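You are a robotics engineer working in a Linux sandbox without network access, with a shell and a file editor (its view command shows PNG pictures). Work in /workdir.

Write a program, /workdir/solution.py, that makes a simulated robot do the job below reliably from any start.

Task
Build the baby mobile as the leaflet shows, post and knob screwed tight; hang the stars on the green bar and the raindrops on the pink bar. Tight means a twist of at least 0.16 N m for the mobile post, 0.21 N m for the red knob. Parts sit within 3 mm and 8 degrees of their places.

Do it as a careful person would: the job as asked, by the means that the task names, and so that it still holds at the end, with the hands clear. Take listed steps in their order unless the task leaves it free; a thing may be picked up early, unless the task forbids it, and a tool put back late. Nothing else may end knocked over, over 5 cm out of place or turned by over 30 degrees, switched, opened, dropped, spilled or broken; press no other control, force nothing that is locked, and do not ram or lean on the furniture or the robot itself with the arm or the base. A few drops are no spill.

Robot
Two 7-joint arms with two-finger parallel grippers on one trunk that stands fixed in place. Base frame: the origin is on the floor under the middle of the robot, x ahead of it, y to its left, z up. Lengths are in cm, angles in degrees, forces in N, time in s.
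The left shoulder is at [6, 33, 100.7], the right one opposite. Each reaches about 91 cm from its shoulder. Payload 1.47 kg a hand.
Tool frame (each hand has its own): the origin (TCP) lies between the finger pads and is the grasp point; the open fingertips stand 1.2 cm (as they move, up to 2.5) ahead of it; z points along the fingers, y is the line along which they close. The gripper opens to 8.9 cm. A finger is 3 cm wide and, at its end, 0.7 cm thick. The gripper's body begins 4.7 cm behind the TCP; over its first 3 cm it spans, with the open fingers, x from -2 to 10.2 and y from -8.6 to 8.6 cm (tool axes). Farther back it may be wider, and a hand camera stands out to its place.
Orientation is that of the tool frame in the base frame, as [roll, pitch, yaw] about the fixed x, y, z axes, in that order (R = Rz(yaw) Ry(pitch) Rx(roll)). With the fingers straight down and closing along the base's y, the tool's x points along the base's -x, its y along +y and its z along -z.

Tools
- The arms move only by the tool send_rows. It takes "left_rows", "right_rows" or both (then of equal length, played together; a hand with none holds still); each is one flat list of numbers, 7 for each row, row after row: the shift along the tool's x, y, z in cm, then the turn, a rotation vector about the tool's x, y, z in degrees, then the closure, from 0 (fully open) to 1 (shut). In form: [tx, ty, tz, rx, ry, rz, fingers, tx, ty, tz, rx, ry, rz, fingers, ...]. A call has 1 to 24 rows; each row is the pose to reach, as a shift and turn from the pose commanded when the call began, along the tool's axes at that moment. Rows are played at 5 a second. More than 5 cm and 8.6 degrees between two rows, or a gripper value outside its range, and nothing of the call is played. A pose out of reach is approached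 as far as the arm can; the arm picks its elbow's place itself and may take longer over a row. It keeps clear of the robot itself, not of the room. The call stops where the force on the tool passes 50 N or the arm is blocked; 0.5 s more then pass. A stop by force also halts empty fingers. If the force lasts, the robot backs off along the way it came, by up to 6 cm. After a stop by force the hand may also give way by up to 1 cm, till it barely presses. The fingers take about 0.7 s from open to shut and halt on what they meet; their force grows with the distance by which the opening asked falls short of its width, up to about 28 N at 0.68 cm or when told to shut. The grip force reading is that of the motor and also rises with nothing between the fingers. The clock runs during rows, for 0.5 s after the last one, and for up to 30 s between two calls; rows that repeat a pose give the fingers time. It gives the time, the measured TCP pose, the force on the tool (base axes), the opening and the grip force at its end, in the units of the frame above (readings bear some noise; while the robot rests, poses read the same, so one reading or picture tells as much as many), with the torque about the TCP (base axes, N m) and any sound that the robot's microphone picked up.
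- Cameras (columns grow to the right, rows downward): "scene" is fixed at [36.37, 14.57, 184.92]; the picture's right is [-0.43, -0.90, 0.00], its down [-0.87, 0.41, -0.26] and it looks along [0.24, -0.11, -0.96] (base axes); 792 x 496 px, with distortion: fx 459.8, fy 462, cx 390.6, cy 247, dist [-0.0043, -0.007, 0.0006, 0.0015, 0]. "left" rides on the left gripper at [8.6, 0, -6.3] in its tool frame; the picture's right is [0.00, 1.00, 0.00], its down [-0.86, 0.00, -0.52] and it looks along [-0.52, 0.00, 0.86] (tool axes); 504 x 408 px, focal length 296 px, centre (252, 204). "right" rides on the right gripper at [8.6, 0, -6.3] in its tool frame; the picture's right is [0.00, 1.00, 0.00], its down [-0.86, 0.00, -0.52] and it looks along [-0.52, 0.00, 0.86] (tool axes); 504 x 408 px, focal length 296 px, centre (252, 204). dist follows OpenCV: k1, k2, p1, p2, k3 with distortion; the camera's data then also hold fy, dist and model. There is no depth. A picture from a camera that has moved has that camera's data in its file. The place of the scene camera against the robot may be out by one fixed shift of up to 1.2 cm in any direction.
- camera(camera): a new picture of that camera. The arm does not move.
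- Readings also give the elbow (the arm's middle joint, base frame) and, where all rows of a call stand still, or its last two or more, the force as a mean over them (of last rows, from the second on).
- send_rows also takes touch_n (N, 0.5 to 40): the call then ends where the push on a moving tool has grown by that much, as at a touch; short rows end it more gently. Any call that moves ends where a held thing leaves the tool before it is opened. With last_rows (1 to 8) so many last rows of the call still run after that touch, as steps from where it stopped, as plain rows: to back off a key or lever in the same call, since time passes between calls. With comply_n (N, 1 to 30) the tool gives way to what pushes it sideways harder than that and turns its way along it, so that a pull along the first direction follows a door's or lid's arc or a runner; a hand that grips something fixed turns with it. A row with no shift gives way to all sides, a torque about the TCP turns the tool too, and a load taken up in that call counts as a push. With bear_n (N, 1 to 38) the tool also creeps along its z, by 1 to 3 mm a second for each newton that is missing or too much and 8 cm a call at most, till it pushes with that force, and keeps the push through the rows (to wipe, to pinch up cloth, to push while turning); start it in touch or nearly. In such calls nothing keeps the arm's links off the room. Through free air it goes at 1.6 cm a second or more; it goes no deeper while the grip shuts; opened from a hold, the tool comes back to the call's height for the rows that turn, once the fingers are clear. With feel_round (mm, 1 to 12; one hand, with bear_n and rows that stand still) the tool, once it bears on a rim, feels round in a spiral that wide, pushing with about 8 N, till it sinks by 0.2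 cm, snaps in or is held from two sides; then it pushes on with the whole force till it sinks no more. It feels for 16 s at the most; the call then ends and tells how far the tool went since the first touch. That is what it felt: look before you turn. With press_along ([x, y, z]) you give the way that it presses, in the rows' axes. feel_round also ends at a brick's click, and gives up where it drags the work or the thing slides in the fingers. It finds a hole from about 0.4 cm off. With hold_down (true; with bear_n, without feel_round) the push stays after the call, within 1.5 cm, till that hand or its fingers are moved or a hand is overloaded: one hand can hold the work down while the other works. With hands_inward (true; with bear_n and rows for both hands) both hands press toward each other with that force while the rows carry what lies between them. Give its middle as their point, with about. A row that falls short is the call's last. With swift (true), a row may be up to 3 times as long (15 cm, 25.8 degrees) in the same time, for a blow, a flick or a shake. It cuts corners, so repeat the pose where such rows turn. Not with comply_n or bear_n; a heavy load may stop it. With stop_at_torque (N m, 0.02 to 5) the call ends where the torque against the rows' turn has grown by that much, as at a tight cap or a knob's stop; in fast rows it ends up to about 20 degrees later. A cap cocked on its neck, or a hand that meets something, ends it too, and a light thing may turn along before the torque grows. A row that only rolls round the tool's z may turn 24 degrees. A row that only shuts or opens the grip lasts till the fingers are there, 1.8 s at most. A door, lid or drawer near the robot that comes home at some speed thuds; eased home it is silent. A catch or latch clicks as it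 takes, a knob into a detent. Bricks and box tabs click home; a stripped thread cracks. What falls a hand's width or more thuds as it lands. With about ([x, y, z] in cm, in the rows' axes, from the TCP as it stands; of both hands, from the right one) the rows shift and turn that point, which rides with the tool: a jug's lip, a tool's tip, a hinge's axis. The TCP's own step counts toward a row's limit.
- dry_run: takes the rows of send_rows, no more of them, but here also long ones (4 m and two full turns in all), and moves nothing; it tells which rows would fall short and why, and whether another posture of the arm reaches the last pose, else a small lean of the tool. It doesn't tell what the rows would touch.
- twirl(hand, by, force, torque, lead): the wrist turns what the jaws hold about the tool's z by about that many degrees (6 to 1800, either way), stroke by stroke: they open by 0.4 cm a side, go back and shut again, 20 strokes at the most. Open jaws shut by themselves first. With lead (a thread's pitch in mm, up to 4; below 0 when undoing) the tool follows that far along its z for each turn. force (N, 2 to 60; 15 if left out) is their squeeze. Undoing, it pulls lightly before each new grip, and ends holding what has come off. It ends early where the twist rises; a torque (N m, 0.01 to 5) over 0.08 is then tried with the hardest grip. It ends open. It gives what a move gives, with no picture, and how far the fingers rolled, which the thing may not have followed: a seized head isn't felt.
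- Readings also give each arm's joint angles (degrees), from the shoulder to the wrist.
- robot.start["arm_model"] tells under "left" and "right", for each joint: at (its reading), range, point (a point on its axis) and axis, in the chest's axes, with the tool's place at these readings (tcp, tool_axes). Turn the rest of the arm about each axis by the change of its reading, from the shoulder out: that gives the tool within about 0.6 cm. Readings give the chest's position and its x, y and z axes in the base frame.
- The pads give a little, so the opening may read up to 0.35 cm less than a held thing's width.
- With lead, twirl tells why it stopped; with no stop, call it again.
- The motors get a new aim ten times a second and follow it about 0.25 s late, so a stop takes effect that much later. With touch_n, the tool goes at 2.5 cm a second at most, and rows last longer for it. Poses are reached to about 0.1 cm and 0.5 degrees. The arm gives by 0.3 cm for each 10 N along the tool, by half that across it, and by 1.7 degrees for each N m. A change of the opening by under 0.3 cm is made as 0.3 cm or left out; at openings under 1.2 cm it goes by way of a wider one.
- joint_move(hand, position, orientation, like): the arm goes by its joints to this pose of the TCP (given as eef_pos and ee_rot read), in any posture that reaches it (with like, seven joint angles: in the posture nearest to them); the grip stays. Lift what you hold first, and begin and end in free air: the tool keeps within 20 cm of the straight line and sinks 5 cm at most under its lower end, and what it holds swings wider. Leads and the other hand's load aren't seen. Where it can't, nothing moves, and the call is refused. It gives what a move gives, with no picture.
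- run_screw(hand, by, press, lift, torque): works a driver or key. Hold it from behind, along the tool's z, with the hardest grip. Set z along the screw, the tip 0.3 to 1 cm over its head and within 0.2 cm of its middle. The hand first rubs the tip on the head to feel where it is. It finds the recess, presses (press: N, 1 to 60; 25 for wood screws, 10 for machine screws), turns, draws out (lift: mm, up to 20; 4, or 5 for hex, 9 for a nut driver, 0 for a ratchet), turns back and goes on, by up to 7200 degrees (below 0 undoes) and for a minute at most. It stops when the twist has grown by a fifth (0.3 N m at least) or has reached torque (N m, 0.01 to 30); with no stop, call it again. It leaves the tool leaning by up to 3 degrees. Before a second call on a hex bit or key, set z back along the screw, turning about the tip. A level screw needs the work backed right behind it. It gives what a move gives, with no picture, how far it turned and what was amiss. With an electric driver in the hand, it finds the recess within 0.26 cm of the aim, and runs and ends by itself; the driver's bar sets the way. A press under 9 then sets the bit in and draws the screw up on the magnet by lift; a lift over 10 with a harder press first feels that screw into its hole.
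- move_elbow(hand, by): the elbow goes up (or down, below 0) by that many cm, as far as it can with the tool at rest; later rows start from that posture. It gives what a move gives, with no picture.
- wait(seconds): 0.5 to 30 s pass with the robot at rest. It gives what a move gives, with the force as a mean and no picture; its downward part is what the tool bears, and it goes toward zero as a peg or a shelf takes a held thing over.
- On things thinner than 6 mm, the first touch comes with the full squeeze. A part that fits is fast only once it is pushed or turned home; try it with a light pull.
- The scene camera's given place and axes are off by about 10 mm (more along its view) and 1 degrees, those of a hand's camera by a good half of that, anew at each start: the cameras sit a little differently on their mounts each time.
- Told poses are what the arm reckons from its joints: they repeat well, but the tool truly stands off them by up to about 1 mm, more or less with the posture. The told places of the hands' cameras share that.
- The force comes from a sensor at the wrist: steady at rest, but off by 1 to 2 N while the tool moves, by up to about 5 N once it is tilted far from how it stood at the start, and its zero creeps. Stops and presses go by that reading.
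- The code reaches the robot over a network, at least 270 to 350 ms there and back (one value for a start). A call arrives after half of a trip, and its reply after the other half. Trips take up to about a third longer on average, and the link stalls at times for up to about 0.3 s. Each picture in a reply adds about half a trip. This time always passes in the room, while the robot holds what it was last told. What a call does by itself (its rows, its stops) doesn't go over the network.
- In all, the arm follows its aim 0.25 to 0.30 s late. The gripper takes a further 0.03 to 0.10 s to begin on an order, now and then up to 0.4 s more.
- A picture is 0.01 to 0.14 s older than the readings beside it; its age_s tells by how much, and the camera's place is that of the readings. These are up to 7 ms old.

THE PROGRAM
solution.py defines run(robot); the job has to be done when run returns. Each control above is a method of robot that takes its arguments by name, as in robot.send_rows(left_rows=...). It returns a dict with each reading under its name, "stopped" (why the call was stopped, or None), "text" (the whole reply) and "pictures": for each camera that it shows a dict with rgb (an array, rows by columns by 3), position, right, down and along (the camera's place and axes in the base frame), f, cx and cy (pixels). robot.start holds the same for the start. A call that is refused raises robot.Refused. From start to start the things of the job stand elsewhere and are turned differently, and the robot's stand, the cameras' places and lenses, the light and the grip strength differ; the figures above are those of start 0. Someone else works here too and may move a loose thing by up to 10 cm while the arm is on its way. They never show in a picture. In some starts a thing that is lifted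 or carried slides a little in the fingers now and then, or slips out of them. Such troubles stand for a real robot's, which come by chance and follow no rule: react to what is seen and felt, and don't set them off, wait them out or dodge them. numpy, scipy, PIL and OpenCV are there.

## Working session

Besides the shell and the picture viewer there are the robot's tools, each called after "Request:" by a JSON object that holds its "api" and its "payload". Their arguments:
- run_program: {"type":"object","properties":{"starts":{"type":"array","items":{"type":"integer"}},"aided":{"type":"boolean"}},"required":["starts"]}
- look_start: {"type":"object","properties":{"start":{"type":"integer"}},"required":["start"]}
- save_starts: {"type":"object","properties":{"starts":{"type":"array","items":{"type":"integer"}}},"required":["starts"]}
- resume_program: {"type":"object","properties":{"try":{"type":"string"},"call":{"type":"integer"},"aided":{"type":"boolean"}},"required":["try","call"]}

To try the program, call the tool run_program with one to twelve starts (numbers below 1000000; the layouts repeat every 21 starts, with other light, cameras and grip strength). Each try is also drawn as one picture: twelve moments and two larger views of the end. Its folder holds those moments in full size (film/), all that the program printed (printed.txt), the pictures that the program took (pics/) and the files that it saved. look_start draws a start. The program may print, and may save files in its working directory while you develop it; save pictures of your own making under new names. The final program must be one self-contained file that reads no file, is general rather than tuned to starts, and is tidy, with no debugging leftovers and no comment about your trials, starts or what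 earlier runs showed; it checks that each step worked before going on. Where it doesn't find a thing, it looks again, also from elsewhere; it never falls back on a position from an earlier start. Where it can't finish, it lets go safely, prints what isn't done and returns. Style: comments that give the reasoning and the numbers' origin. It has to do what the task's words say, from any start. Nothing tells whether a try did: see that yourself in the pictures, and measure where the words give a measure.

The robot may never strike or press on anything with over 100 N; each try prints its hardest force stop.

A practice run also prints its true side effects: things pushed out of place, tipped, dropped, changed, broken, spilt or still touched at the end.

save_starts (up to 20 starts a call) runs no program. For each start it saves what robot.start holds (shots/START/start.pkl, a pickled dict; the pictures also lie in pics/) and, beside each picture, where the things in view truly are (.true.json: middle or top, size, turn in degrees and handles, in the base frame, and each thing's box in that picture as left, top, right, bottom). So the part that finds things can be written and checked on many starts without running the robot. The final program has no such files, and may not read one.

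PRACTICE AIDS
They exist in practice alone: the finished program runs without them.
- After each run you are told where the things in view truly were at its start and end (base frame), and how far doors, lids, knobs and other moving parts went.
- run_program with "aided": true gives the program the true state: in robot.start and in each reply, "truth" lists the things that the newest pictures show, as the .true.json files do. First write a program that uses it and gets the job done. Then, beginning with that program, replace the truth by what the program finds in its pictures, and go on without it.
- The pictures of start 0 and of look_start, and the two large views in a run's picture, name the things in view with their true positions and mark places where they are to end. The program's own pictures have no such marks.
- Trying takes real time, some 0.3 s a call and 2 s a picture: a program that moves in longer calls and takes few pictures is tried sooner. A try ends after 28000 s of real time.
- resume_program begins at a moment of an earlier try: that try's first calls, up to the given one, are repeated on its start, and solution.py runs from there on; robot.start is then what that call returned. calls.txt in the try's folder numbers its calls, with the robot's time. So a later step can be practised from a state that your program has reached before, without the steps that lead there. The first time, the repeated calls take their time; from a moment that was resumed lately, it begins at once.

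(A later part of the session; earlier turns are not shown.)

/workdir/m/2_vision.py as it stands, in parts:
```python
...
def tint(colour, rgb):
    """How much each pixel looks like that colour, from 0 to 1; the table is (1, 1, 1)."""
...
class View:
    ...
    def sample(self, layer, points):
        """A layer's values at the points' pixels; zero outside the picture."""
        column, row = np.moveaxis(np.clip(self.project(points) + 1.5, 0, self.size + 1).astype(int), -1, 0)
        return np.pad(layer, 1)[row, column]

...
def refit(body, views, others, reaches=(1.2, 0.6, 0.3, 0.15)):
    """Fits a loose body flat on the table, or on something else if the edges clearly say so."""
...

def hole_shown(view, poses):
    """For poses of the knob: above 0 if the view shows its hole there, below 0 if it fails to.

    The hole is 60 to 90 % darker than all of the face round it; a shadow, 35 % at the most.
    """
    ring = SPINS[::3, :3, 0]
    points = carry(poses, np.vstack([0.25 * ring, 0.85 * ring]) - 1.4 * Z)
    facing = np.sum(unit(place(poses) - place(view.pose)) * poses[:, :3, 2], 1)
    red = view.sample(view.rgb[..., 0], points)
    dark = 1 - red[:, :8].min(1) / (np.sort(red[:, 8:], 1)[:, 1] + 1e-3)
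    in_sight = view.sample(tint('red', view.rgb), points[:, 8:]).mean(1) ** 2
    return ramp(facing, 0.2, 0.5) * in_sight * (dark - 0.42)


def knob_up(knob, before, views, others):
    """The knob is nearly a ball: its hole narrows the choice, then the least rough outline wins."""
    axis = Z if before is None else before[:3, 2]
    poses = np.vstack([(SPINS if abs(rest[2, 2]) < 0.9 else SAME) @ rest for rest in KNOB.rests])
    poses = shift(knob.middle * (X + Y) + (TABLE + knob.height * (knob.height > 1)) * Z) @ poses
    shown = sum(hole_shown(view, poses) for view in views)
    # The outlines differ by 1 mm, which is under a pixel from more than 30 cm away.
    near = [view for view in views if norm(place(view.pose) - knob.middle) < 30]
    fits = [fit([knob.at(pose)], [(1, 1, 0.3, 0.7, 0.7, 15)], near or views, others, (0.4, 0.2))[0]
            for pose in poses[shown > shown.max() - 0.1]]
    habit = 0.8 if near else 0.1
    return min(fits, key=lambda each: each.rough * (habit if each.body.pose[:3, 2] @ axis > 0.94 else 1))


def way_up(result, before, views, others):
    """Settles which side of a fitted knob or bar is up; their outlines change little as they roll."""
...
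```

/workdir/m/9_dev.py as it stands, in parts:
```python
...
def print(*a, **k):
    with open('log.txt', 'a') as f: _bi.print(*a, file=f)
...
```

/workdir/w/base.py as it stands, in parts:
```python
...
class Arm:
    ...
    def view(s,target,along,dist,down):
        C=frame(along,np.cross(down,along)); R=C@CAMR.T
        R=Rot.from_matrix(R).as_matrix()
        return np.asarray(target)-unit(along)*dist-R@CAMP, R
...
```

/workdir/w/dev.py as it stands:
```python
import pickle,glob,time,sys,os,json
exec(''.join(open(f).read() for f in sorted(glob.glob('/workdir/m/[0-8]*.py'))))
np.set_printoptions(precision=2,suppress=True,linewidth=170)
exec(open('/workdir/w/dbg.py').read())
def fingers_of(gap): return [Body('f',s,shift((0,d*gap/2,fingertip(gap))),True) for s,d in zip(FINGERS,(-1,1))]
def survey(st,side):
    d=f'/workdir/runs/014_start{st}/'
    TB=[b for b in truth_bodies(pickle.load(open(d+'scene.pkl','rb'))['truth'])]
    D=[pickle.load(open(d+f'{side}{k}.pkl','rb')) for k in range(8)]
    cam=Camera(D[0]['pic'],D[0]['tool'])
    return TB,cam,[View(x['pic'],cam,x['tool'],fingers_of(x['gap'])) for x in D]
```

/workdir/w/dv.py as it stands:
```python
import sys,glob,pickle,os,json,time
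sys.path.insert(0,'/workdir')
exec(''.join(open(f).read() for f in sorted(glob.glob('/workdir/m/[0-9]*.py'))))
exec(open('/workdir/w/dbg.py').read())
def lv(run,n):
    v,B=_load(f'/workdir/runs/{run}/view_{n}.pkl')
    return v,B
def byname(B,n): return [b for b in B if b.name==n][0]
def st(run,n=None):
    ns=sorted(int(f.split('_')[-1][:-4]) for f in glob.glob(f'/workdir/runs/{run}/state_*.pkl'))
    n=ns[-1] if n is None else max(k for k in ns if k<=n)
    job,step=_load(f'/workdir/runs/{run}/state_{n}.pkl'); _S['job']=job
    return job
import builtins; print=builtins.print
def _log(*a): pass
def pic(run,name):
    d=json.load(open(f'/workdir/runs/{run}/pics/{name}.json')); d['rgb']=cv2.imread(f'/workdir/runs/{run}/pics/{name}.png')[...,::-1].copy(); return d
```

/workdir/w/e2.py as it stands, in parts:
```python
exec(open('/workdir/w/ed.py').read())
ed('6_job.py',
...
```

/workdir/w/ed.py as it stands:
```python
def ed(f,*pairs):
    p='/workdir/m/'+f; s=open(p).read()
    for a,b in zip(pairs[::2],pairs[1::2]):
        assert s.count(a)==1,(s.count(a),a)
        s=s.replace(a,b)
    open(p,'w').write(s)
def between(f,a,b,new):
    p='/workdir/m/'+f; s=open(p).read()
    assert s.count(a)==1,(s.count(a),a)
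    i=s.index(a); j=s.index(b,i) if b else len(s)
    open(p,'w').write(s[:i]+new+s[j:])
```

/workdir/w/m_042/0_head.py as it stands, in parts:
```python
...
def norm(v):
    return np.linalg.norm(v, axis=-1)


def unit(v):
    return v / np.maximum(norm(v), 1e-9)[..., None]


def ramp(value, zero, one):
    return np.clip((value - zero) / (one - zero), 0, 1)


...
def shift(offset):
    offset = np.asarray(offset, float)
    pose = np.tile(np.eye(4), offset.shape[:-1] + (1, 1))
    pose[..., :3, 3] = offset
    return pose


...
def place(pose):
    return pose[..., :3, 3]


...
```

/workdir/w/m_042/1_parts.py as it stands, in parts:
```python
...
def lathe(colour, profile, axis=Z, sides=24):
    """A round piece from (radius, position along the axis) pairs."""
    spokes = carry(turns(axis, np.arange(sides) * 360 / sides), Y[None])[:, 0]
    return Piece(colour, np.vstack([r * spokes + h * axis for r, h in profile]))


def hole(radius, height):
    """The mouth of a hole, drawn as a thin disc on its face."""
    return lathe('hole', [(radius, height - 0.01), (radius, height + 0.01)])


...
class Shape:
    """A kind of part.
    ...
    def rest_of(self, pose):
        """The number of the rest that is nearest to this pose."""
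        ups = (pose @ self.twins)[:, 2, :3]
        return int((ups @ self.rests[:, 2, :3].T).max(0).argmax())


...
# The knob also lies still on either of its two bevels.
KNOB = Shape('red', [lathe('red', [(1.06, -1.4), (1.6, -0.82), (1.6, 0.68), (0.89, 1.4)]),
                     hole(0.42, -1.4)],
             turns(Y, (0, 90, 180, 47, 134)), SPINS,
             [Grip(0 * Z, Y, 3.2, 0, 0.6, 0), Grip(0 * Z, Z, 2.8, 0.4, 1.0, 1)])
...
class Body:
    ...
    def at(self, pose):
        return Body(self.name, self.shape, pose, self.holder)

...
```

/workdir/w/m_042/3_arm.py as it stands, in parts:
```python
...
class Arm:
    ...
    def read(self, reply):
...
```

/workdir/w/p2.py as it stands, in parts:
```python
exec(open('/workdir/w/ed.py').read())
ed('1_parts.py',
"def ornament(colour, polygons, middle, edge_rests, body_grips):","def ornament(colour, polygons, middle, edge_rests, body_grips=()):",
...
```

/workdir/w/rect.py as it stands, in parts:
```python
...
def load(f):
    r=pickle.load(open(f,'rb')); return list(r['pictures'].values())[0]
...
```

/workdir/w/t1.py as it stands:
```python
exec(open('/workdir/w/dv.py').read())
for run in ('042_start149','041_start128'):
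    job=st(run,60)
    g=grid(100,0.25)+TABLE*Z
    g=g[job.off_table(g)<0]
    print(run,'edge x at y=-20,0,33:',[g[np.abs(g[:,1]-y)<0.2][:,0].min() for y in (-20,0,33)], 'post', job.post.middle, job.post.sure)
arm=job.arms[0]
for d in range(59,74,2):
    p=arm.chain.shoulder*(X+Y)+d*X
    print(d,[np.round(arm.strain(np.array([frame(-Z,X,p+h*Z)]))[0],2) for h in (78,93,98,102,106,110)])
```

View /workdir/w/o.jpg

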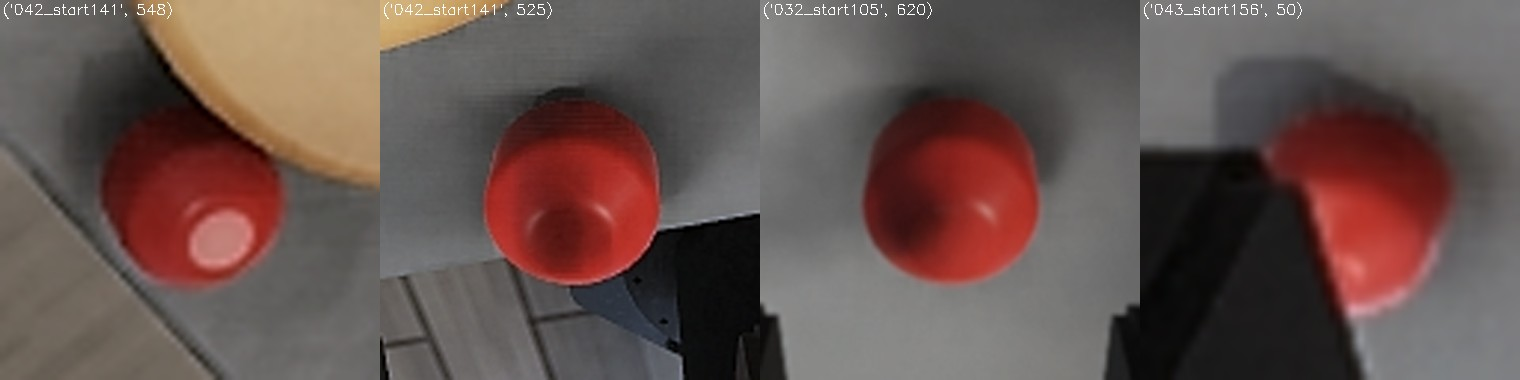

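```bash
cd /workdir; cp -r m w/m_043; cat > w/e1.py <<'E'
exec(open('/workdir/w/ed.py').read())
between('2_vision.py','def hole_shown(view, poses):','def knob_up(','''def hole_shown(view, poses):
    """For poses of the knob: up to 1 if the view shows its hole there, down to -1 if it should but fails to.

    Closing the gaps in the red area gives the face as it would look without a hole. The hole is
    50 to 90 % darker than that; a shadow, 35 % at the most.
    """
    mouths = place(poses @ shift(-1.3 * Z))
    lines, red = mouths - place(view.pose), view.rgb[..., 0]

    def disc(diameter):
        radius = int(diameter / 2 * view.matrix[0, 0] / max(norm(lines[0]), 5))
        return cv2.getStructuringElement(cv2.MORPH_ELLIPSE, (2 * radius + 1,) * 2)

    # Squared colours are more saturated, so a face that the light washes out still counts as red.
    face = cv2.morphologyEx(red * tint('red', view.rgb ** 2), cv2.MORPH_CLOSE, disc(1.1))
    dark = ramp(view.sample(cv2.dilate(1 - (red + 0.03) / (face + 0.03), disc(0.4)), mouths), 0.35, 0.5)
    facing = np.sum(unit(lines) * poses[:, :3, 2], 1)
    return (dark * ramp(facing, 0.15, 0.35)
            - (1 - dark) * ramp(facing, 0.35, 0.55) * (view.sample(face, mouths) > 0.1))


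''')
ed('2_vision.py','poses[shown > shown.max() - 0.1]','poses[shown > shown.max() - 0.4]')
ed('1_parts.py','''KNOB = Shape('red', [lathe('red', [(1.06, -1.4), (1.6, -0.82), (1.6, 0.68), (0.89, 1.4)]),
                     hole(0.42, -1.4)],
''','''KNOB = Shape('red', [lathe('red', [(1.06, -1.4), (1.6, -0.82), (1.6, 0.68), (0.89, 1.4)])],
''')
E
python w/e1.py; cat > w/t10.py <<'E'
exec(open('/workdir/w/dv.py').read())
data=pickle.load(open('w/knobs.pkl','rb'))
part=int(sys.argv[1])
from collections import Counter
C=Counter()
for i,(run,n,sup,pose) in enumerate(data):
    if i%2!=part: continue
    odd=run in('028_start101','029_start101','030_start101','043_start152')
    if run=='028_start101' and i%8>1: continue
    if not odd and run!='042_start141' and i%6>1: continue
    v,B=lv(run,n); b=byname(B,'knob'); others=[x for x in B if x is not b and not x.holder]
    f=way_up(refit(b.at(pose),[v],others),pose,[v],others)
    r=KNOB.rest_of(f.body.pose); C[odd,r]+=1
    if odd or r: print(run,n,'was',KNOB.rest_of(pose),np.round(pose[:3,2],1),'now',r,np.round(f.body.pose[:3,2],2),f'{f.support:.2f}',round(norm(place(v.pose)-place(pose))))
print(C)
E
export OMP_NUM_THREADS=1; time (python w/t10.py 0 > w/a.txt & python w/t10.py 1 > w/b.txt; wait); sort -k1,1 -k2,2n w/a.txt w/b.txt
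```

```text
028_start101 374 was 0 [ 0. -0.  1.] now 0 [0. 0. 1.] 0.91 24
028_start101 377 was 0 [ 0. -0.  1.] now 0 [0. 0. 1.] 0.90 16
028_start101 455 was 0 [ 0. -0.  1.] now 2 [-0. -0. -1.] 0.91 16
028_start101 459 was 0 [ 0. -0.  1.] now 2 [-0. -0. -1.] 0.91 24
028_start101 900 was 0 [0. 0. 1.] now 2 [-0. -0. -1.] 0.92 16
028_start101 1108 was 0 [ 0. -0.  1.] now 2 [-0. -0. -1.] 0.93 16
028_start101 1551 was 0 [ 0. -0.  1.] now 2 [-0. -0. -1.] 0.91 24
028_start101 1554 was 0 [0. 0. 1.] now 2 [-0. -0. -1.] 0.92 16
028_start101 2197 was 0 [ 0. -0.  1.] now 2 [-0. -0. -1.] 0.92 15
028_start101 2201 was 0 [ 0. -0.  1.] now 2 [-0. -0. -1.] 0.91 24
029_start101 433 was 2 [ 0. -0. -1.] now 2 [ 0. -0. -1.] 0.91 25
029_start101 454 was 2 [-0. -0. -1.] now 2 [-0. -0. -1.] 0.92 17
029_start101 460 was 2 [-0. -0. -1.] now 2 [-0. -0. -1.] 0.92 16
029_start101 481 was 2 [-0.  0. -1.] now 2 [-0. -0. -1.] 0.91 24
029_start101 500 was 2 [-0.  0. -1.] now 2 [ 0. -0. -1.] 0.92 16
029_start101 506 was 2 [-0. -0. -1.] now 2 [-0. -0. -1.] 0.92 16
029_start101 527 was 2 [-0. -0. -1.] now 2 [-0. -0. -1.] 0.92 24
029_start101 548 was 2 [-0.  0. -1.] now 2 [ 0. -0. -1.] 0.92 16
029_start101 554 was 2 [-0. -0. -1.] now 2 [-0. -0. -1.] 0.92 16
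029_start101 575 was 2 [-0. -0. -1.] now 2 [-0. -0. -1.] 0.87 24
029_start101 601 was 1 [ 0.6 -0.8 -0. ] now 4 [-0.69 -0.19 -0.69] 0.87 27
029_start101 609 was 1 [-0.8 -0.6 -0. ] now 1 [-0.79 -0.62 -0.  ] 0.92 16
029_start101 632 was 1 [0.5 0.9 0. ] now 1 [0.51 0.86 0.  ] 0.81 17
029_start101 654 was 0 [ 0. -0.  1.] now 0 [0. 0. 1.] 0.89 24
030_start101 428 was 2 [ 0. -0. -1.] now 2 [ 0. -0. -1.] 0.85 47
030_start101 435 was 2 [-0. -0. -1.] now 2 [-0. -0. -1.] 0.92 17
030_start101 461 was 0 [ 0. -0.  1.] now 0 [0. 0. 1.] 0.91 24
030_start101 484 was 0 [ 0. -0.  1.] now 0 [0. 0. 1.] 0.91 24
032_start105 50 was 4 [ 0.4  0.6 -0.7] now 3 [-0.52 -0.52  0.68] 0.88 42
043_start152 423 was 0 [0. 0. 1.] now 0 [ 0. -0.  1.] 0.90 25
043_start152 445 was 0 [0. 0. 1.] now 0 [0. 0. 1.] 0.92 17
043_start152 451 was 0 [ 0. -0.  1.] now 0 [-0.  0.  1.] 0.92 17
043_start152 479 was 4 [-0.5 -0.5 -0.7] now 4 [-0.52 -0.5  -0.69] 0.90 25
043_start152 501 was 2 [-0.  0. -1.] now 2 [ 0. -0. -1.] 0.90 17
043_start152 508 was 2 [-0. -0. -1.] now 2 [-0. -0. -1.] 0.93 17
043_start152 530 was 1 [-0.  1.  0.] now 1 [-0.01 -1.    0.  ] 0.91 25
043_start152 551 was 2 [-0.  0. -1.] now 2 [ 0.  0. -1.] 0.93 18
043_start152 572 was 1 [-0.  1. -0.] now 1 [ 0.01 -1.    0.  ] 0.93 17
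043_start152 578 was 1 [-0.  1.  0.] now 1 [ 0.01 -1.    0.  ] 0.93 17
043_start152 600 was 2 [ 0.  0. -1.] now 2 [-0.  0. -1.] 0.92 25
043_start152 624 was 2 [ 0. -0. -1.] now 2 [-0. -0. -1.] 0.91 25
043_start152 647 was 1 [-0.  1. -0.] now 1 [ 0.01 -1.    0.  ] 0.93 17
043_start152 653 was 1 [-0.  1.  0.] now 1 [ 0.01 -1.    0.  ] 0.93 17
043_start152 675 was 2 [-0. -0. -1.] now 2 [-0. -0. -1.] 0.91 24
043_start152 698 was 1 [-0.  1.  0.] now 1 [ 0.01 -1.    0.  ] 0.93 17
043_start152 705 was 1 [ 0.  1. -0.] now 1 [-0.01 -1.    0.  ] 0.93 17
043_start152 726 was 2 [-0. -0. -1.] now 2 [-0. -0. -1.] 0.91 24
043_start152 733 was 2 [-0. -0. -1.] now 2 [-0. -0. -1.] 0.93 17
043_start152 755 was 1 [-0.  1.  0.] now 1 [ 0.03 -1.    0.  ] 0.92 25
043_start152 776 was 4 [ 0.3 -0.6 -0.7] now 2 [-0.  0. -1.] 0.93 18
043_start152 802 was 2 [-0. -0. -1.] now 2 [ 0.  0. -1.] 0.91 28
043_start152 808 was 2 [-0. -0. -1.] now 2 [ 0. -0. -1.] 0.93 17
043_start152 831 was 0 [0. 0. 1.] now 1 [ 0.03 -1.   -0.  ] 0.92 25
043_start152 839 was 1 [ 0.8 -0.6 -0. ] now 1 [ 0.85 -0.53 -0.  ] 0.77 18
043_start152 865 was 1 [ 0. -1.  0.] now 1 [ 0. -1.  0.] 0.64 18
043_start152 887 was 0 [ 0. -0.  1.] now 0 [0. 0. 1.] 0.92 25
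Counter({(False, 0): 61, (True, 2): 27, (True, 1): 13, (True, 0): 8, (True, 4): 2, (False, 3): 1})Traceback (most recent call last):
  File "/workdir/w/t10.py", line 11, in <module>
    v,B=lv(run,n); b=byname(B,'knob'); others=[x for x in B if x is not b and not x.holder]
                     ~~~~~~^^^^^^^^^^
  File "<string>", line 8, in byname
IndexError: list index out of range

real	0m53.909s
user	1m1.307s
sys	0m0.441s
```

```bash
cd /workdir; sed -i "s/b=byname(B,'knob'); others=\[x for x in B if x is not b/b=Body('knob',KNOB); others=[x for x in B if x.shape is not KNOB/" w/t10.py; export OMP_NUM_THREADS=1; (python w/t10.py 0 > w/a.txt & python w/t6.py > w/b.txt; wait); sort -k1,1 -k2,2n w/a.txt | grep -v "now 2 .* was 2" | awk '{print}' | grep -v "^029_start101 [45]"; cat w/b.txt
```

```text
028_start101 374 was 0 [ 0. -0.  1.] now 0 [0. 0. 1.] 0.91 24
028_start101 455 was 0 [ 0. -0.  1.] now 2 [-0. -0. -1.] 0.91 16
028_start101 900 was 0 [0. 0. 1.] now 2 [-0. -0. -1.] 0.92 16
028_start101 1551 was 0 [ 0. -0.  1.] now 2 [-0. -0. -1.] 0.91 24
028_start101 2197 was 0 [ 0. -0.  1.] now 2 [-0. -0. -1.] 0.92 15
029_start101 601 was 1 [ 0.6 -0.8 -0. ] now 4 [-0.69 -0.19 -0.69] 0.87 27
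029_start101 609 was 1 [-0.8 -0.6 -0. ] now 1 [-0.79 -0.62 -0.  ] 0.92 16
029_start101 632 was 1 [0.5 0.9 0. ] now 1 [0.51 0.86 0.  ] 0.81 17
029_start101 654 was 0 [ 0. -0.  1.] now 0 [0. 0. 1.] 0.89 24
030_start101 428 was 2 [ 0. -0. -1.] now 2 [ 0. -0. -1.] 0.85 47
030_start101 435 was 2 [-0. -0. -1.] now 2 [-0. -0. -1.] 0.92 17
030_start101 461 was 0 [ 0. -0.  1.] now 0 [0. 0. 1.] 0.91 24
030_start101 484 was 0 [ 0. -0.  1.] now 0 [0. 0. 1.] 0.91 24
032_start105 50 was 4 [ 0.4  0.6 -0.7] now 3 [-0.52 -0.52  0.68] 0.88 42
043_start152 423 was 0 [0. 0. 1.] now 0 [ 0. -0.  1.] 0.90 25
043_start152 445 was 0 [0. 0. 1.] now 0 [0. 0. 1.] 0.92 17
043_start152 451 was 0 [ 0. -0.  1.] now 0 [-0.  0.  1.] 0.92 17
043_start152 479 was 4 [-0.5 -0.5 -0.7] now 4 [-0.52 -0.5  -0.69] 0.90 25
043_start152 501 was 2 [-0.  0. -1.] now 2 [ 0. -0. -1.] 0.90 17
043_start152 508 was 2 [-0. -0. -1.] now 2 [-0. -0. -1.] 0.93 17
043_start152 530 was 1 [-0.  1.  0.] now 1 [-0.01 -1.    0.  ] 0.91 25
043_start152 551 was 2 [-0.  0. -1.] now 2 [ 0.  0. -1.] 0.93 18
043_start152 572 was 1 [-0.  1. -0.] now 1 [ 0.01 -1.    0.  ] 0.93 17
043_start152 578 was 1 [-0.  1.  0.] now 1 [ 0.01 -1.    0.  ] 0.93 17
043_start152 600 was 2 [ 0.  0. -1.] now 2 [-0.  0. -1.] 0.92 25
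043_start152 624 was 2 [ 0. -0. -1.] now 2 [-0. -0. -1.] 0.91 25
043_start152 647 was 1 [-0.  1. -0.] now 1 [ 0.01 -1.    0.  ] 0.93 17
043_start152 653 was 1 [-0.  1.  0.] now 1 [ 0.01 -1.    0.  ] 0.93 17
043_start152 675 was 2 [-0. -0. -1.] now 2 [-0. -0. -1.] 0.91 24
043_start152 698 was 1 [-0.  1.  0.] now 1 [ 0.01 -1.    0.  ] 0.93 17
043_start152 705 was 1 [ 0.  1. -0.] now 1 [-0.01 -1.    0.  ] 0.93 17
043_start152 726 was 2 [-0. -0. -1.] now 2 [-0. -0. -1.] 0.91 24
043_start152 733 was 2 [-0. -0. -1.] now 2 [-0. -0. -1.] 0.93 17
043_start152 755 was 1 [-0.  1.  0.] now 1 [ 0.03 -1.    0.  ] 0.92 25
043_start152 776 was 4 [ 0.3 -0.6 -0.7] now 2 [-0.  0. -1.] 0.93 18
043_start152 802 was 2 [-0. -0. -1.] now 2 [ 0.  0. -1.] 0.91 28
043_start152 808 was 2 [-0. -0. -1.] now 2 [ 0. -0. -1.] 0.93 17
043_start152 831 was 0 [0. 0. 1.] now 1 [ 0.03 -1.   -0.  ] 0.92 25
043_start152 839 was 1 [ 0.8 -0.6 -0. ] now 1 [ 0.85 -0.53 -0.  ] 0.77 18
043_start152 865 was 1 [ 0. -1.  0.] now 1 [ 0. -1.  0.] 0.64 18
043_start152 887 was 0 [ 0. -0.  1.] now 0 [0. 0. 1.] 0.92 25
Counter({(False, 0): 61, (True, 2): 27, (True, 1): 13, (True, 0): 8, (True, 4): 2, (False, 3): 1})
042_start144 (406, 409) 0.98 20.3 2.2 [53.75 23.82 75.55] [-35.1   0.1  96.7] 0.24
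042_start144 (413, 416) 0.97 16.4 1.2 [53.69 23.81 75.15] [-33.3   1.   97. ] -0.3
042_start144 (413,) 0.95 11.0 0.9 [53.65 23.78 75.12] [-32.6   1.2  97. ] -0.37
042_start144 (413,) 0.96 11.2 1.0 [53.83 23.85 75.52] [-35.1  -0.1  96.4] 0.2
042_start141 (484,) 0.92 6.2 1.0 [50.18  4.6  75.37] [-0.  -0.  -1.2] -0.03
042_start141 (488,) 0.92 5.9 1.8 [50.22  4.57 75.39] [-0.  -0.  -0.7] -0.01
042_start141 (516,) 0.92 6.1 0.9 [50.18  4.62 75.37] [-0.   0.  -1.7] -0.03
042_start141 (525,) 0.92 6.2 0.7 [50.18  4.62 75.37] [-0.   0.  -2.5] -0.03
042_start141 (484,) 0.92 6.1 0.9 [50.19  4.6  75.37] [-0.   0.  -0.5] -0.03
042_start141 (488,) 0.92 6.0 1.7 [50.22  4.57 75.39] [-0.  -0.  -1.4] -0.01
  was -179.9   -0.  -179.5
029_start101 (428,) 0.85 3.3 3.4 [64.83 14.29 75.4 ] [ 180.    -0.  -179.3] -0.0
  was -179.9   -0.  -179.7
029_start101 (433,) 0.91 5.3 3.2 [64.85 14.2  75.42] [-180.    -0.  -179.3] 0.02
  was -179.8   -0.1 -177.9
029_start101 (436,) 0.90 5.5 2.1 [64.86 14.25 75.43] [ 180.    -0.  -177.5] 0.03
  was -180.    -0.1 -176.9
029_start101 (457,) 0.83 4.0 3.1 [62.38 32.47 75.4 ] [-180.    -0.  -176.4] -0.0
  was -179.9   -0.2  178.4
029_start101 (460,) 0.92 6.2 0.9 [62.31 32.43 75.4 ] [-180.    -0.   178.3] -0.0
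  was -179.9   -0.  -178.1
030_start101 (428,) 0.85 3.2 2.4 [64.82 14.28 75.4 ] [-180.    0. -180.] 0.0
  was -180.    -0.  -178.5
030_start101 (432,) 0.90 5.4 4.6 [64.85 14.05 75.42] [ 180.    -0.  -178.3] 0.02
  was -179.9   -0.1 -179.1
030_start101 (435,) 0.92 6.5 2.5 [64.82 14.01 75.47] [-180.    -0.   172.9] 0.07
  was -171.4   90.  -176.9
030_start101 (457,) 0.88 4.8 3.7 [58.33 34.16 75.59] [-139.5   90.  -152.2] -0.01
```

```bash
cd /workdir; grep -nE "STEP|TROUBLE|push|send|believe star|believe foot|mobile|find|take|clear_away|move_aside|turn_by" runs/043_start170/log.txt | sed -n '95,200p' | cut -c1-210; ls runs/043_start170/state_* | tr '\n' ' '; cat w/drop.py; cat w/lay.py | head -40
```

```text
153:[398 713s]   send {'bear_n': 5}  [66.7  21.7  94.99] [179.8   0.1 117.8] F [1.3 1.2 5.2] T [ 0.04 -0.1   0.02] 
154:[399 714s]   send {'bear_n': 5}  [66.7  21.7  94.99] [179.7  -0.1 113.7] F [2.  2.  4.1] T [ 0.02 -0.15  0.03] 
155:[400 716s]   send {'bear_n': 5, 'stop_at_torque': 0.09}  [66.72 21.63 94.95] [179.7   0.   53.8] F [3.9 0.6 4.5] T [ 0.08 -0.1   0.  ] 
156:[401 718s]   send {'bear_n': 5, 'stop_at_torque': 0.09}  [66.72 21.56 94.95] [179.9  -0.2  -6.3] F [ 4.2 -0.5  5.1] T [ 0.05 -0.02  0.02] 
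157:[402 720s]   send {'bear_n': 5, 'stop_at_torque': 0.09}  [66.72 21.5  94.89] [-179.8   -0.3  -66.4] F [ 3.8 -0.1  4.4] T [ 0.06 -0.1   0.03] 
158:[403 722s]   send {'bear_n': 5, 'stop_at_torque': 0.09}  [66.6  21.42 94.88] [-179.5   -0.2 -126.4] F [ 1.4 -0.7  4.5] T [-0.03 -0.09  0.12] 
159:[404 723s]   send {'bear_n': 5}  [66.61 21.41 94.87] [-179.7   -0.1 -130.3] F [ 0.1 -0.3  6.2] T [-0.01 -0.05  0.16] 
160:[405 724s]   send {'bear_n': 5}  [66.61 21.42 94.87] [-179.7   -0.3 -134.2] F [ 0.8 -0.9  5. ] T [ 0.03 -0.05  0.2 ] 
161:[406 725s]   send {'bear_n': 5}  [66.6  21.42 94.86] [-179.8   -0.1 -138.1] F [ 0.6 -1.   5.1] T [-0.02 -0.04  0.23] 
163:[414 738s]   send {'bear_n': 8}  [66.58 21.62 94.91] [179.8   0.6 126. ] F [-3.  -1.1  6.9] T [-0.05  0.11  0.19] 
164:[415 739s]   send {'bear_n': 8}  [66.59 21.6  94.88] [179.7   0.5 122. ] F [-1.3 -1.3  6.3] T [0.02 0.06 0.13] 
165:[416 740s]   send {'bear_n': 8}  [66.62 21.57 94.85] [179.6   0.2 118. ] F [-1.5 -0.6  7.7] T [-0.03  0.08  0.14] 
166:[417 741s]   send {'bear_n': 8}  [66.63 21.56 94.82] [179.7   0.5 114.2] F [-1.8 -0.9  7.5] T [-0.01  0.04  0.2 ] 
167:[418 743s]   send {'bear_n': 8}  [66.63 21.55 94.8 ] [179.5   0.4 110.1] F [-1.9 -0.7  7.7] T [-0.04  0.06  0.21] 
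168:[419 744s]   send {'bear_n': 8}  [66.64 21.59 94.74] [179.5   0.3 105.8] F [-2.4 -1.9  7.2] T [ 0.01 -0.02  0.08] 
169:[420 745s]   send {'bear_n': 8}  [66.63 21.59 94.71] [179.4   0.5 102.1] F [-2.1 -1.5  7.4] T [0.   0.02 0.16] 
170:[421 747s]   send {'bear_n': 8}  [66.65 21.57 94.71] [179.6   0.2  98.2] F [-2.1 -1.6  7.3] T [0.   0.05 0.17] 
171:[422 748s]   send {'bear_n': 8}  [66.65 21.57 94.67] [179.6   0.1  94. ] F [-1.9 -1.5  7.7] T [-0.02  0.07  0.21] 
173:[430 758s]   send {'bear_n': 3}  [66.62 21.83 94.88] [179.9   0.2 126.1] F [-1.4  1.1  3.2] T [-0.01  0.05  0.21] 
174:[431 759s]   send {'bear_n': 3}  [66.67 21.78 94.87] [179.7   0.3 122.1] F [-0.9  0.5  3.3] T [0.   0.05 0.21] 
175:[432 761s]   send {'bear_n': 3}  [66.69 21.7  94.86] [179.8   0.2 117.7] F [2.9 0.4 1.9] T [ 0.   -0.02  0.02] 
176:[433 762s]   send {'bear_n': 3}  [66.67 21.72 94.85] [179.8   0.1 113.9] F [ 2.6 -0.1  2.1] T [ 0.08 -0.02  0.02] 
177:[434 763s]   send {'bear_n': 3}  [66.68 21.73 94.84] [179.8   0.  110. ] F [1.1 0.9 2.9] T [ 0.   -0.05  0.21] 
178:[435 764s]   send {'bear_n': 3}  [66.66 21.68 94.83] [179.7   0.  105.9] F [ 2.5 -0.6  2.6] T [ 0.03 -0.02  0.05] 
179:[436 766s]   send {'bear_n': 3}  [66.64 21.63 94.83] [179.6   0.  101.8] F [ 3.1 -0.4  2.2] T [ 0.01 -0.02  0.04] 
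180:[437 767s]   send {'bear_n': 3}  [66.66 21.65 94.82] [179.6   0.   97.8] F [1.1 0.  3.2] T [ 0.02 -0.06  0.14] 
181:[438 768s]   send {'bear_n': 3}  [66.64 21.64 94.82] [180.   -0.1  93.8] F [ 0.4 -0.9  2. ] T [ 0.03 -0.11  0.11] 
182:[439 770s]   send {'bear_n': 3}  [66.66 21.66 94.81] [179.9  -0.1  89.9] F [-0.3  0.2  2.7] T [-0.03 -0.09  0.19] 
183:[440 771s]   send {'bear_n': 3}  [66.67 21.66 94.8 ] [179.9  -0.1  86.3] F [-0.2  0.1  3.5] T [-0.01 -0.04  0.25] 
186:[452 789s] === STEP 5 stack drum
187:[452 789s] take left drum 
197:[476 828s]   mobile [66.61 21.34 74.02] [0.  0.  1.2] 
199:[482 850s]   send {'touch_n': 2.5} stopped in row 24 (left hand): the force on the to [66.25 21.36 96.19] [-179.9  -15.     1.4] F [0.3 0.  0.8] T [-0.01  0.03 -0.01] h=0.05
202:[486 854s] === STEP 6 stack green bar
203:[486 854s] take left green bar 
207:[502 878s] TROUBLE the green bar slipped out of the fingers < send < play < line < take < fetch < stack
211:[504 882s] === STEP 6 stack green bar
212:[504 882s] find green bar
214:[514 902s] take left green bar 
224:[538 940s]   mobile [66.57 21.38 73.99] [0.  0.  2.1] 
226:[543 954s]   send {'touch_n': 2.5} stopped in row 23 (left hand): the force on the to [61.71 18.37 99.26] [180.   -0.1  31.8] F [-0.4  0.1  1. ] T [0.   0.01 0.  ] h=0.04
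229:[547 958s] === STEP 7 stack pink bar
230:[547 958s] take left pink bar 
240:[572 997s]   mobile [66.57 21.41 74.04] [ 0.  0. 32.] 
242:[577 1010s]   send {'touch_n': 2.5} stopped in row 16 (left hand): the force on the to [63.46 26.4  99.4 ] [-179.8   -3.1  -57.8] F [0.1 0.4 0.6] T [-0.06  0.02 -0.02] h=0.03
245:[581 1014s] === STEP 8 screw knob 0.21
247:[581 1014s] move_aside knob 
248:[581 1014s] take left knob 
255:[604 1057s]   send {'touch_n': 3.0} stopped in row 12 (left hand): the force on the to [67.32 48.21 77.24] [179.9 -45.2 -75. ] F [0.1 0.1 0.2] T [-0.05 -0.04 -0.07] h=-24.05
257:[608 1061s] take left knob 
267:[634 1100s]   mobile [66.59 21.33 74.05] [ 0.   0.  32.2] 
269:[638 1110s]   send {'touch_n': 2.5} stopped in row 17 (left hand): the force on the to [ 66.64  21.27 102.18] [-179.9   -0.4   89.4] F [-0.4  0.9 -1.9] T [ 0.01  0.02 -0.02] h=0.70
270:[639 1114s]   send {'bear_n': 5}  [ 66.54  21.39 102.09] [-179.4   -0.5  -70.6] F [1.  1.9 3.2] T [-0.06 -0.07  0.02] h=0.61
274:[656 1138s]   send {'bear_n': 5}  [ 66.63  21.36 101.88] [180.    0.3 125.2] F [-1.7 -0.2  5.8] T [-0.03  0.01  0.01] 
275:[657 1140s]   send {'bear_n': 5}  [ 66.63  21.36 101.87] [180.    0.4 121.1] F [-1.5  0.   5.7] T [-0.07  0.08  0.  ] 
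276:[658 1141s]   send {'bear_n': 5}  [ 66.63  21.36 101.87] [180.    0.4 117.2] F [-1.9 -0.4  5.7] T [-0.03  0.05  0.02] 
277:[659 1142s]   send {'bear_n': 5}  [ 66.63  21.36 101.87] [-179.9    0.3  113.1] F [-1.  -0.6  4.7] T [-0.04  0.08  0.02] 
278:[660 1144s]   send {'bear_n': 5, 'stop_at_torque': 0.09}  [ 66.62  21.35 101.84] [179.8   0.3  53.1] F [-1.3  0.2  4.4] T [-0.04  0.06  0.01] 
279:[661 1146s]   send {'bear_n': 5, 'stop_at_torque': 0.09}  [ 66.6   21.38 101.81] [179.8  -0.2  -6.6] F [-1.3 -0.5  3.8] T [0.01 0.02 0.01] 
280:[662 1148s]   send {'bear_n': 5, 'stop_at_torque': 0.09}  [ 66.61  21.37 101.79] [-179.9   -0.1  -66.8] F [-1.   0.2  3.9] T [-0.09  0.05  0.01] 
281:[663 1150s]   send {'bear_n': 5, 'stop_at_torque': 0.09}  [ 66.61  21.38 101.76] [-179.8    0.  -126.8] F [-1.3  0.1  5. ] T [-0.03  0.1   0.02] 
283:[671 1162s]   send {'bear_n': 5}  [ 66.64  21.31 101.86] [-179.9    0.5  125.4] F [-1.2  0.8  5.1] T [-0.06  0.06  0.01] 
284:[672 1163s]   send {'bear_n': 5}  [ 66.64  21.31 101.86] [180.    0.6 121.5] F [-1.   1.1  5.3] T [-0.03  0.09  0.02] 
285:[673 1164s]   send {'bear_n': 5}  [ 66.63  21.31 101.85] [179.9   0.7 117.5] F [-1.2  1.3  5.6] T [0.02 0.07 0.01] 
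286:[674 1166s]   send {'bear_n': 5}  [ 66.63  21.3  101.85] [179.8   0.4 113.5] F [-1.1  0.8  4.2] T [-0.02  0.07  0.01] 
287:[675 1167s]   send {'bear_n': 5, 'stop_at_torque': 0.09}  [ 66.61  21.31 101.83] [179.8   0.3  53.5] F [-1.   1.1  4.6] T [0.   0.04 0.01] 
288:[676 1169s]   send {'bear_n': 5, 'stop_at_torque': 0.09}  [ 66.59  21.33 101.81] [179.9  -0.1  -6.7] F [-1.3  1.8  5.2] T [0.01 0.   0.02] 
289:[677 1171s]   send {'bear_n': 5, 'stop_at_torque': 0.09}  [ 66.63  21.37 101.81] [179.9  -0.2 -66.8] F [-1.9  2.   4.4] T [0.   0.13 0.01] 
290:[678 1172s]   send {'bear_n': 5, 'stop_at_torque': 0.09}  [ 66.63  21.37 101.77] [-179.5    0.  -126.8] F [-0.4  1.6  5. ] T [0.07 0.09 0.02] 
292:[686 1184s]   send {'bear_n': 5}  [ 66.57  21.43 101.64] [180.   -0.1 124.9] F [-1.5  2.9  4.2] T [-0.03  0.06  0.01] 
293:[687 1186s]   send {'bear_n': 5}  [ 66.58  21.43 101.63] [-180.    -0.2  120.8] F [-1.3  2.5  4.5] T [0.04 0.04 0.  ] 
294:[688 1187s]   send {'bear_n': 5}  [ 66.59  21.43 101.63] [179.9  -0.3 116.9] F [-1.1  2.7  4.6] T [0.01 0.03 0.01] 
295:[689 1188s]   send {'bear_n': 5}  [ 66.59  21.44 101.63] [179.8   0.  112.9] F [-1.4  2.6  4.9] T [0.   0.1  0.01] 
296:[690 1190s]   send {'bear_n': 5, 'stop_at_torque': 0.09}  [ 66.67  21.42 101.61] [180.   -0.2  53. ] F [2.2 2.  3.6] T [-0.08 -0.02  0.01] 
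297:[691 1192s]   send {'bear_n': 5, 'stop_at_torque': 0.09}  [ 66.7   21.33 101.59] [-179.8   -0.3   -7.1] F [1.2 0.9 4.6] T [ 0.03 -0.01  0.01] 
298:[692 1193s]   send {'bear_n': 5, 'stop_at_torque': 0.09}  [ 66.64  21.24 101.55] [-179.7   -0.3  -67.2] F [0.2 0.2 4.8] T [-0.02  0.02  0.  ] 
299:[693 1195s]   send {'bear_n': 5, 'stop_at_torque': 0.09}  [ 66.59  21.27 101.53] [ 180.    -0.1 -126.9] F [-1.9  0.3  6. ] T [-0.01  0.04 -0.01] 
301:[701 1208s]   send {'bear_n': 5}  [ 66.64  21.36 101.75] [-179.9   -0.1  125.3] F [-1.3 -0.4  4.6] T [0.   0.05 0.01] 
302:[702 1209s]   send {'bear_n': 5}  [ 66.64  21.36 101.75] [-179.9    0.1  121.3] F [-1.7  0.1  5.9] T [0.   0.06 0.  ] 
303:[703 1210s]   send {'bear_n': 5}  [ 66.63  21.35 101.75] [180.    0.2 117.3] F [-0.9  0.7  4.9] T [-0.02  0.1   0.  ] 
304:[704 1212s]   send {'bear_n': 5}  [ 66.64  21.36 101.75] [180.    0.2 113.5] F [-1.4  0.2  6.1] T [0.   0.15 0.  ] 
305:[705 1214s]   send {'bear_n': 5, 'stop_at_torque': 0.09}  [ 66.65  21.36 101.73] [179.9   0.1  53.4] F [-0.2 -0.1  4.4] T [0.03 0.09 0.02] 
306:[706 1215s]   send {'bear_n': 5, 'stop_at_torque': 0.09}  [ 66.67  21.34 101.7 ] [-179.9    0.    -6.6] F [-0.1 -0.1  3.8] T [-0.03 -0.07  0.01] 
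307:[707 1217s]   send {'bear_n': 5, 'stop_at_torque': 0.09}  [ 66.65  21.32 101.68] [180.   -0.1 -66.9] F [-0.4  0.1  5.2] T [ 0.   -0.03  0.02] 
308:[708 1218s]   send {'bear_n': 5, 'stop_at_torque': 0.09}  [ 66.63  21.33 101.65] [-180.     0.1 -126.7] F [-1.2 -0.6  4.7] T [0.03 0.06 0.02] 
310:[716 1230s]   send {'bear_n': 5}  [ 66.61  21.32 101.63] [179.6  -0.2 125.5] F [-1.1 -0.6  4.2] T [0.01 0.04 0.02] 
311:[717 1232s]   send {'bear_n': 5}  [ 66.62  21.33 101.63] [179.8  -0.2 121.2] F [-1.6 -0.6  3.8] T [-0.05  0.02  0.01] 
312:[718 1233s]   send {'bear_n': 5}  [ 66.63  21.33 101.62] [179.9  -0.3 117.3] F [-1.3 -0.7  4.1] T [0.   0.02 0.01] 
313:[719 1234s]   send {'bear_n': 5}  [ 66.62  21.34 101.62] [179.7  -0.1 113.4] F [-1.2 -0.6  4.4] T [0.   0.08 0.01] 
314:[720 1236s]   send {'bear_n': 5, 'stop_at_torque': 0.09}  [ 66.64  21.32 101.6 ] [180.   -0.4  53.2] F [-1.5 -0.6  4.7] T [-0.04 -0.07  0.01] 
315:[721 1237s]   send {'bear_n': 5, 'stop_at_torque': 0.09}  [ 66.63  21.36 101.55] [180.   -0.2  -6.7] F [ 0.1 -1.4  4.4] T [-0.06 -0.01  0.02] 
316:[722 1239s]   send {'bear_n': 5, 'stop_at_torque': 0.09}  [ 66.61  21.35 101.52] [-179.7    0.1  -66.7] F [ 0.2 -1.9  3.7] T [0.01 0.06 0.01] 
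317:[723 1241s]   send {'bear_n': 5, 'stop_at_torque': 0.09}  [ 66.64  21.35 101.51] [-179.9    0.3 -126.7] F [-2.7 -1.1  6.2] T [-0.04 -0.09  0.02] 
319:[731 1253s]   send {'bear_n': 5}  [ 66.65  21.29 101.46] [179.9   0.2 125.3] F [-1.7 -0.1  5.6] T [0.02 0.07 0.02] 
320:[732 1254s]   send {'bear_n': 5}  [ 66.66  21.29 101.46] [180.    0.1 121.2] F [-1.5 -0.2  3.9] T [ 0.04 -0.07  0.01] 
321:[733 1256s]   send {'bear_n': 5}  [ 66.64  21.29 101.46] [179.8   0.2 117.3] F [-2.2  0.4  5.3] T [-0.02  0.05  0.01] 
322:[734 1257s]   send {'bear_n': 5}  [ 66.65  21.29 101.45] [180.    0.3 113.2] F [-2.2  0.3  5.3] T [ 0.03 -0.06  0.01] 
323:[735 1258s]   send {'bear_n': 5, 'stop_at_torque': 0.09}  [ 66.61  21.35 101.45] [179.8   0.2  53.3] F [-1.4 -0.9  3.8] T [0.03 0.08 0.01] 
324:[736 1260s]   send {'bear_n': 5, 'stop_at_torque': 0.09}  [ 66.59  21.36 101.42] [179.9  -0.3  -6.6] F [-2.4  0.7  5.8] T [0.03 0.04 0.01] 
325:[737 1262s]   send {'bear_n': 5, 'stop_at_torque': 0.09}  [ 66.61  21.4  101.4 ] [180.   -0.3 -66.9] F [-1.3  0.1  3.7] T [ 0.01  0.18 -0.01] 
326:[738 1264s]   send {'bear_n': 5, 'stop_at_torque': 0.09}  [ 66.66  21.39 101.37] [-179.8   -0.1 -126.5] F [-1.1  0.   5.3] T [0.04 0.07 0.01] 
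328:[746 1277s]   send {'bear_n': 5}  [ 66.58  21.36 101.35] [179.5   0.2 125.3] F [-1.3 -0.1  4. ] T [0.03 0.02 0.  ] 
329:[747 1278s]   send {'bear_n': 5}  [ 66.6   21.37 101.35] [179.7   0.2 121.3] F [-1.2 -0.2  4.1] T [ 0.03 -0.01  0.01] 
330:[748 1279s]   send {'bear_n': 5}  [ 66.61  21.36 101.34] [179.8   0.3 117.2] F [-1.5  0.3  4. ] T [ 0.06 -0.09  0.  ] 
331:[749 1281s]   send {'bear_n': 5}  [ 66.6   21.37 101.34] [179.7   0.4 113.2] F [-1.5  0.3  5.3] T [0.03 0.09 0.02] 
332:[750 1282s]   send {'bear_n': 5, 'stop_at_torque': 0.09}  [ 66.65  21.37 101.31] [179.5  -0.2  53.4] F [-0.6 -0.1  4.4] T [0.08 0.05 0.02] 
runs/043_start170/state_0.pkl runs/043_start170/state_1111.pkl runs/043_start170/state_1159.pkl runs/043_start170/state_1279.pkl runs/043_start170/state_1301.pkl runs/043_start170/state_1321.pkl runs/043_start170/state_1343.pkl runs/043_start170/state_155.pkl runs/043_start170/state_181.pkl runs/043_start170/state_452.pkl runs/043_start170/state_486.pkl runs/043_start170/state_504.pkl runs/043_start170/state_52.pkl runs/043_start170/state_547.pkl runs/043_start170/state_581.pkl runs/043_start170/state_794.pkl runs/043_start170/state_846.pkl runs/043_start170/state_896.pkl runs/043_start170/state_924.pkl # dropped-part recovery in the belief-only mock: python w/drop.py part seed...
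exec(open('/workdir/w/t1.py').read())
def prep(seed,name):
    j=job_of(seed%21); j.robot.rng=rng=np.random.default_rng(seed)
    sh=j.builder.chain.shoulder
    here=place(j.mobile.pose); d=level_distance(here,sh)
    if d>NEAR: j.mobile.pose=shift(unit((sh-here)*(X+Y))*(d-NEAR+0.5))@j.mobile.pose
    order=[j.post,j.drum,j.green,j.pink,j.knob]
    part={'post':j.post,'drum':j.drum,'green':j.green,'pink':j.pink,'knob':j.knob,'star':j.bodies[5],'rain':j.bodies[7]}[name]
    j.mobile.pose=j.mobile.pose@turn(rng.uniform(0,360)*Z)
    for b in order:
        if b is part: break
        j.add_to_mobile(b,PLACES[b.shape][0])
    for b in j.others(j.mobile,j.leaflet):
        if Room([j.mobile]).body_gap(b.pose[None],b.shape,False)[0]<0.6: scatter(j,b,b.middle,6,rng,False)
    w=rng.random()**2
    scatter(j,part,place(j.mobile.pose)*(1-w)+part.middle*w,6,rng,True)
    while os.environ.get('REST') and part.shape.rest_of(part.pose)!=int(os.environ['REST']): scatter(j,part,part.middle,1,rng,True)
    return j,part
def one(name,seed):
    j,part=prep(seed,name); LOG.clear(); t=time.process_time()
    d=f'{name} {seed} at {np.round(part.middle[:2])} d{level_distance(part.middle,place(j.mobile.pose)):.0f} rest {part.shape.rest_of(part.pose)}'
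    im=top(j.others(),f'{name} {seed}',2.4)
    step={'post':(j.screw,part,.16),'knob':(j.screw,part,.2),'star':(j.hang,STAR),'rain':(j.hang,RAINDROP)}.get(name,(j.stack,part))
    if name in('star','rain'): j.bodies.remove(j.bodies[j.bodies.index(part)+1])
    global ATTEMPTS; ATTEMPTS=3
    ok=j.attempt(*step)
    print('OK ' if ok else 'BAD',d,f'cpu {time.process_time()-t:.0f}:','; '.join(LOG).replace('. ',' ').replace('.]',']')[:700],flush=True)
    if not ok: cv2.imwrite(f'/workdir/w/drop_{name}_{seed}.jpg',im)
if 'drop' in sys.argv[0]:
    for name in sys.argv[1].split(','):
        for s in range(int(sys.argv[2]),int(sys.argv[3])): one(name,s)
exec(open('/workdir/w/dev.py').read())
import json
COL=dict(wood=(90,160,220),white=(255,255,255),shade=(255,255,255),green=(60,180,60),pink=(200,150,255),red=(30,30,220),yellow=(0,220,255),blue=(230,140,50),paper=(190,200,200),steel=(80,80,80),hole=(0,0,0),mask=(150,160,160))
def top(B,title='',s=3.4):
    im=np.full((int(85*s),int(125*s),3),110,np.uint8)
    px=lambda P:np.int32(np.c_[(65-P[:,1])*s,(115-P[:,0])*s])
    for y in(33,-33):
        for r in(64.5,72): cv2.circle(im,tuple(px(np.array([[6,y]]))[0].tolist()),int(r*s),(60,60,60),1)
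    for b in B:
        for p in b.shape.pieces: cv2.fillConvexPoly(im,cv2.convexHull(px(carry(b.pose,p.corners))),COL[p.colour])
    cv2.putText(im,title,(5,20),0,.7,(0,0,0),2); return im
def layout(st): return truth_bodies(json.load(open(f'/workdir/shots/{st}/pics/000_scene.true.json'))['things'])
if __name__=='__main__' and 'lay' in sys.argv[0]:
    sheet([top(layout(s),str(s)) for s in range(21)],4,'w/a.jpg')
```

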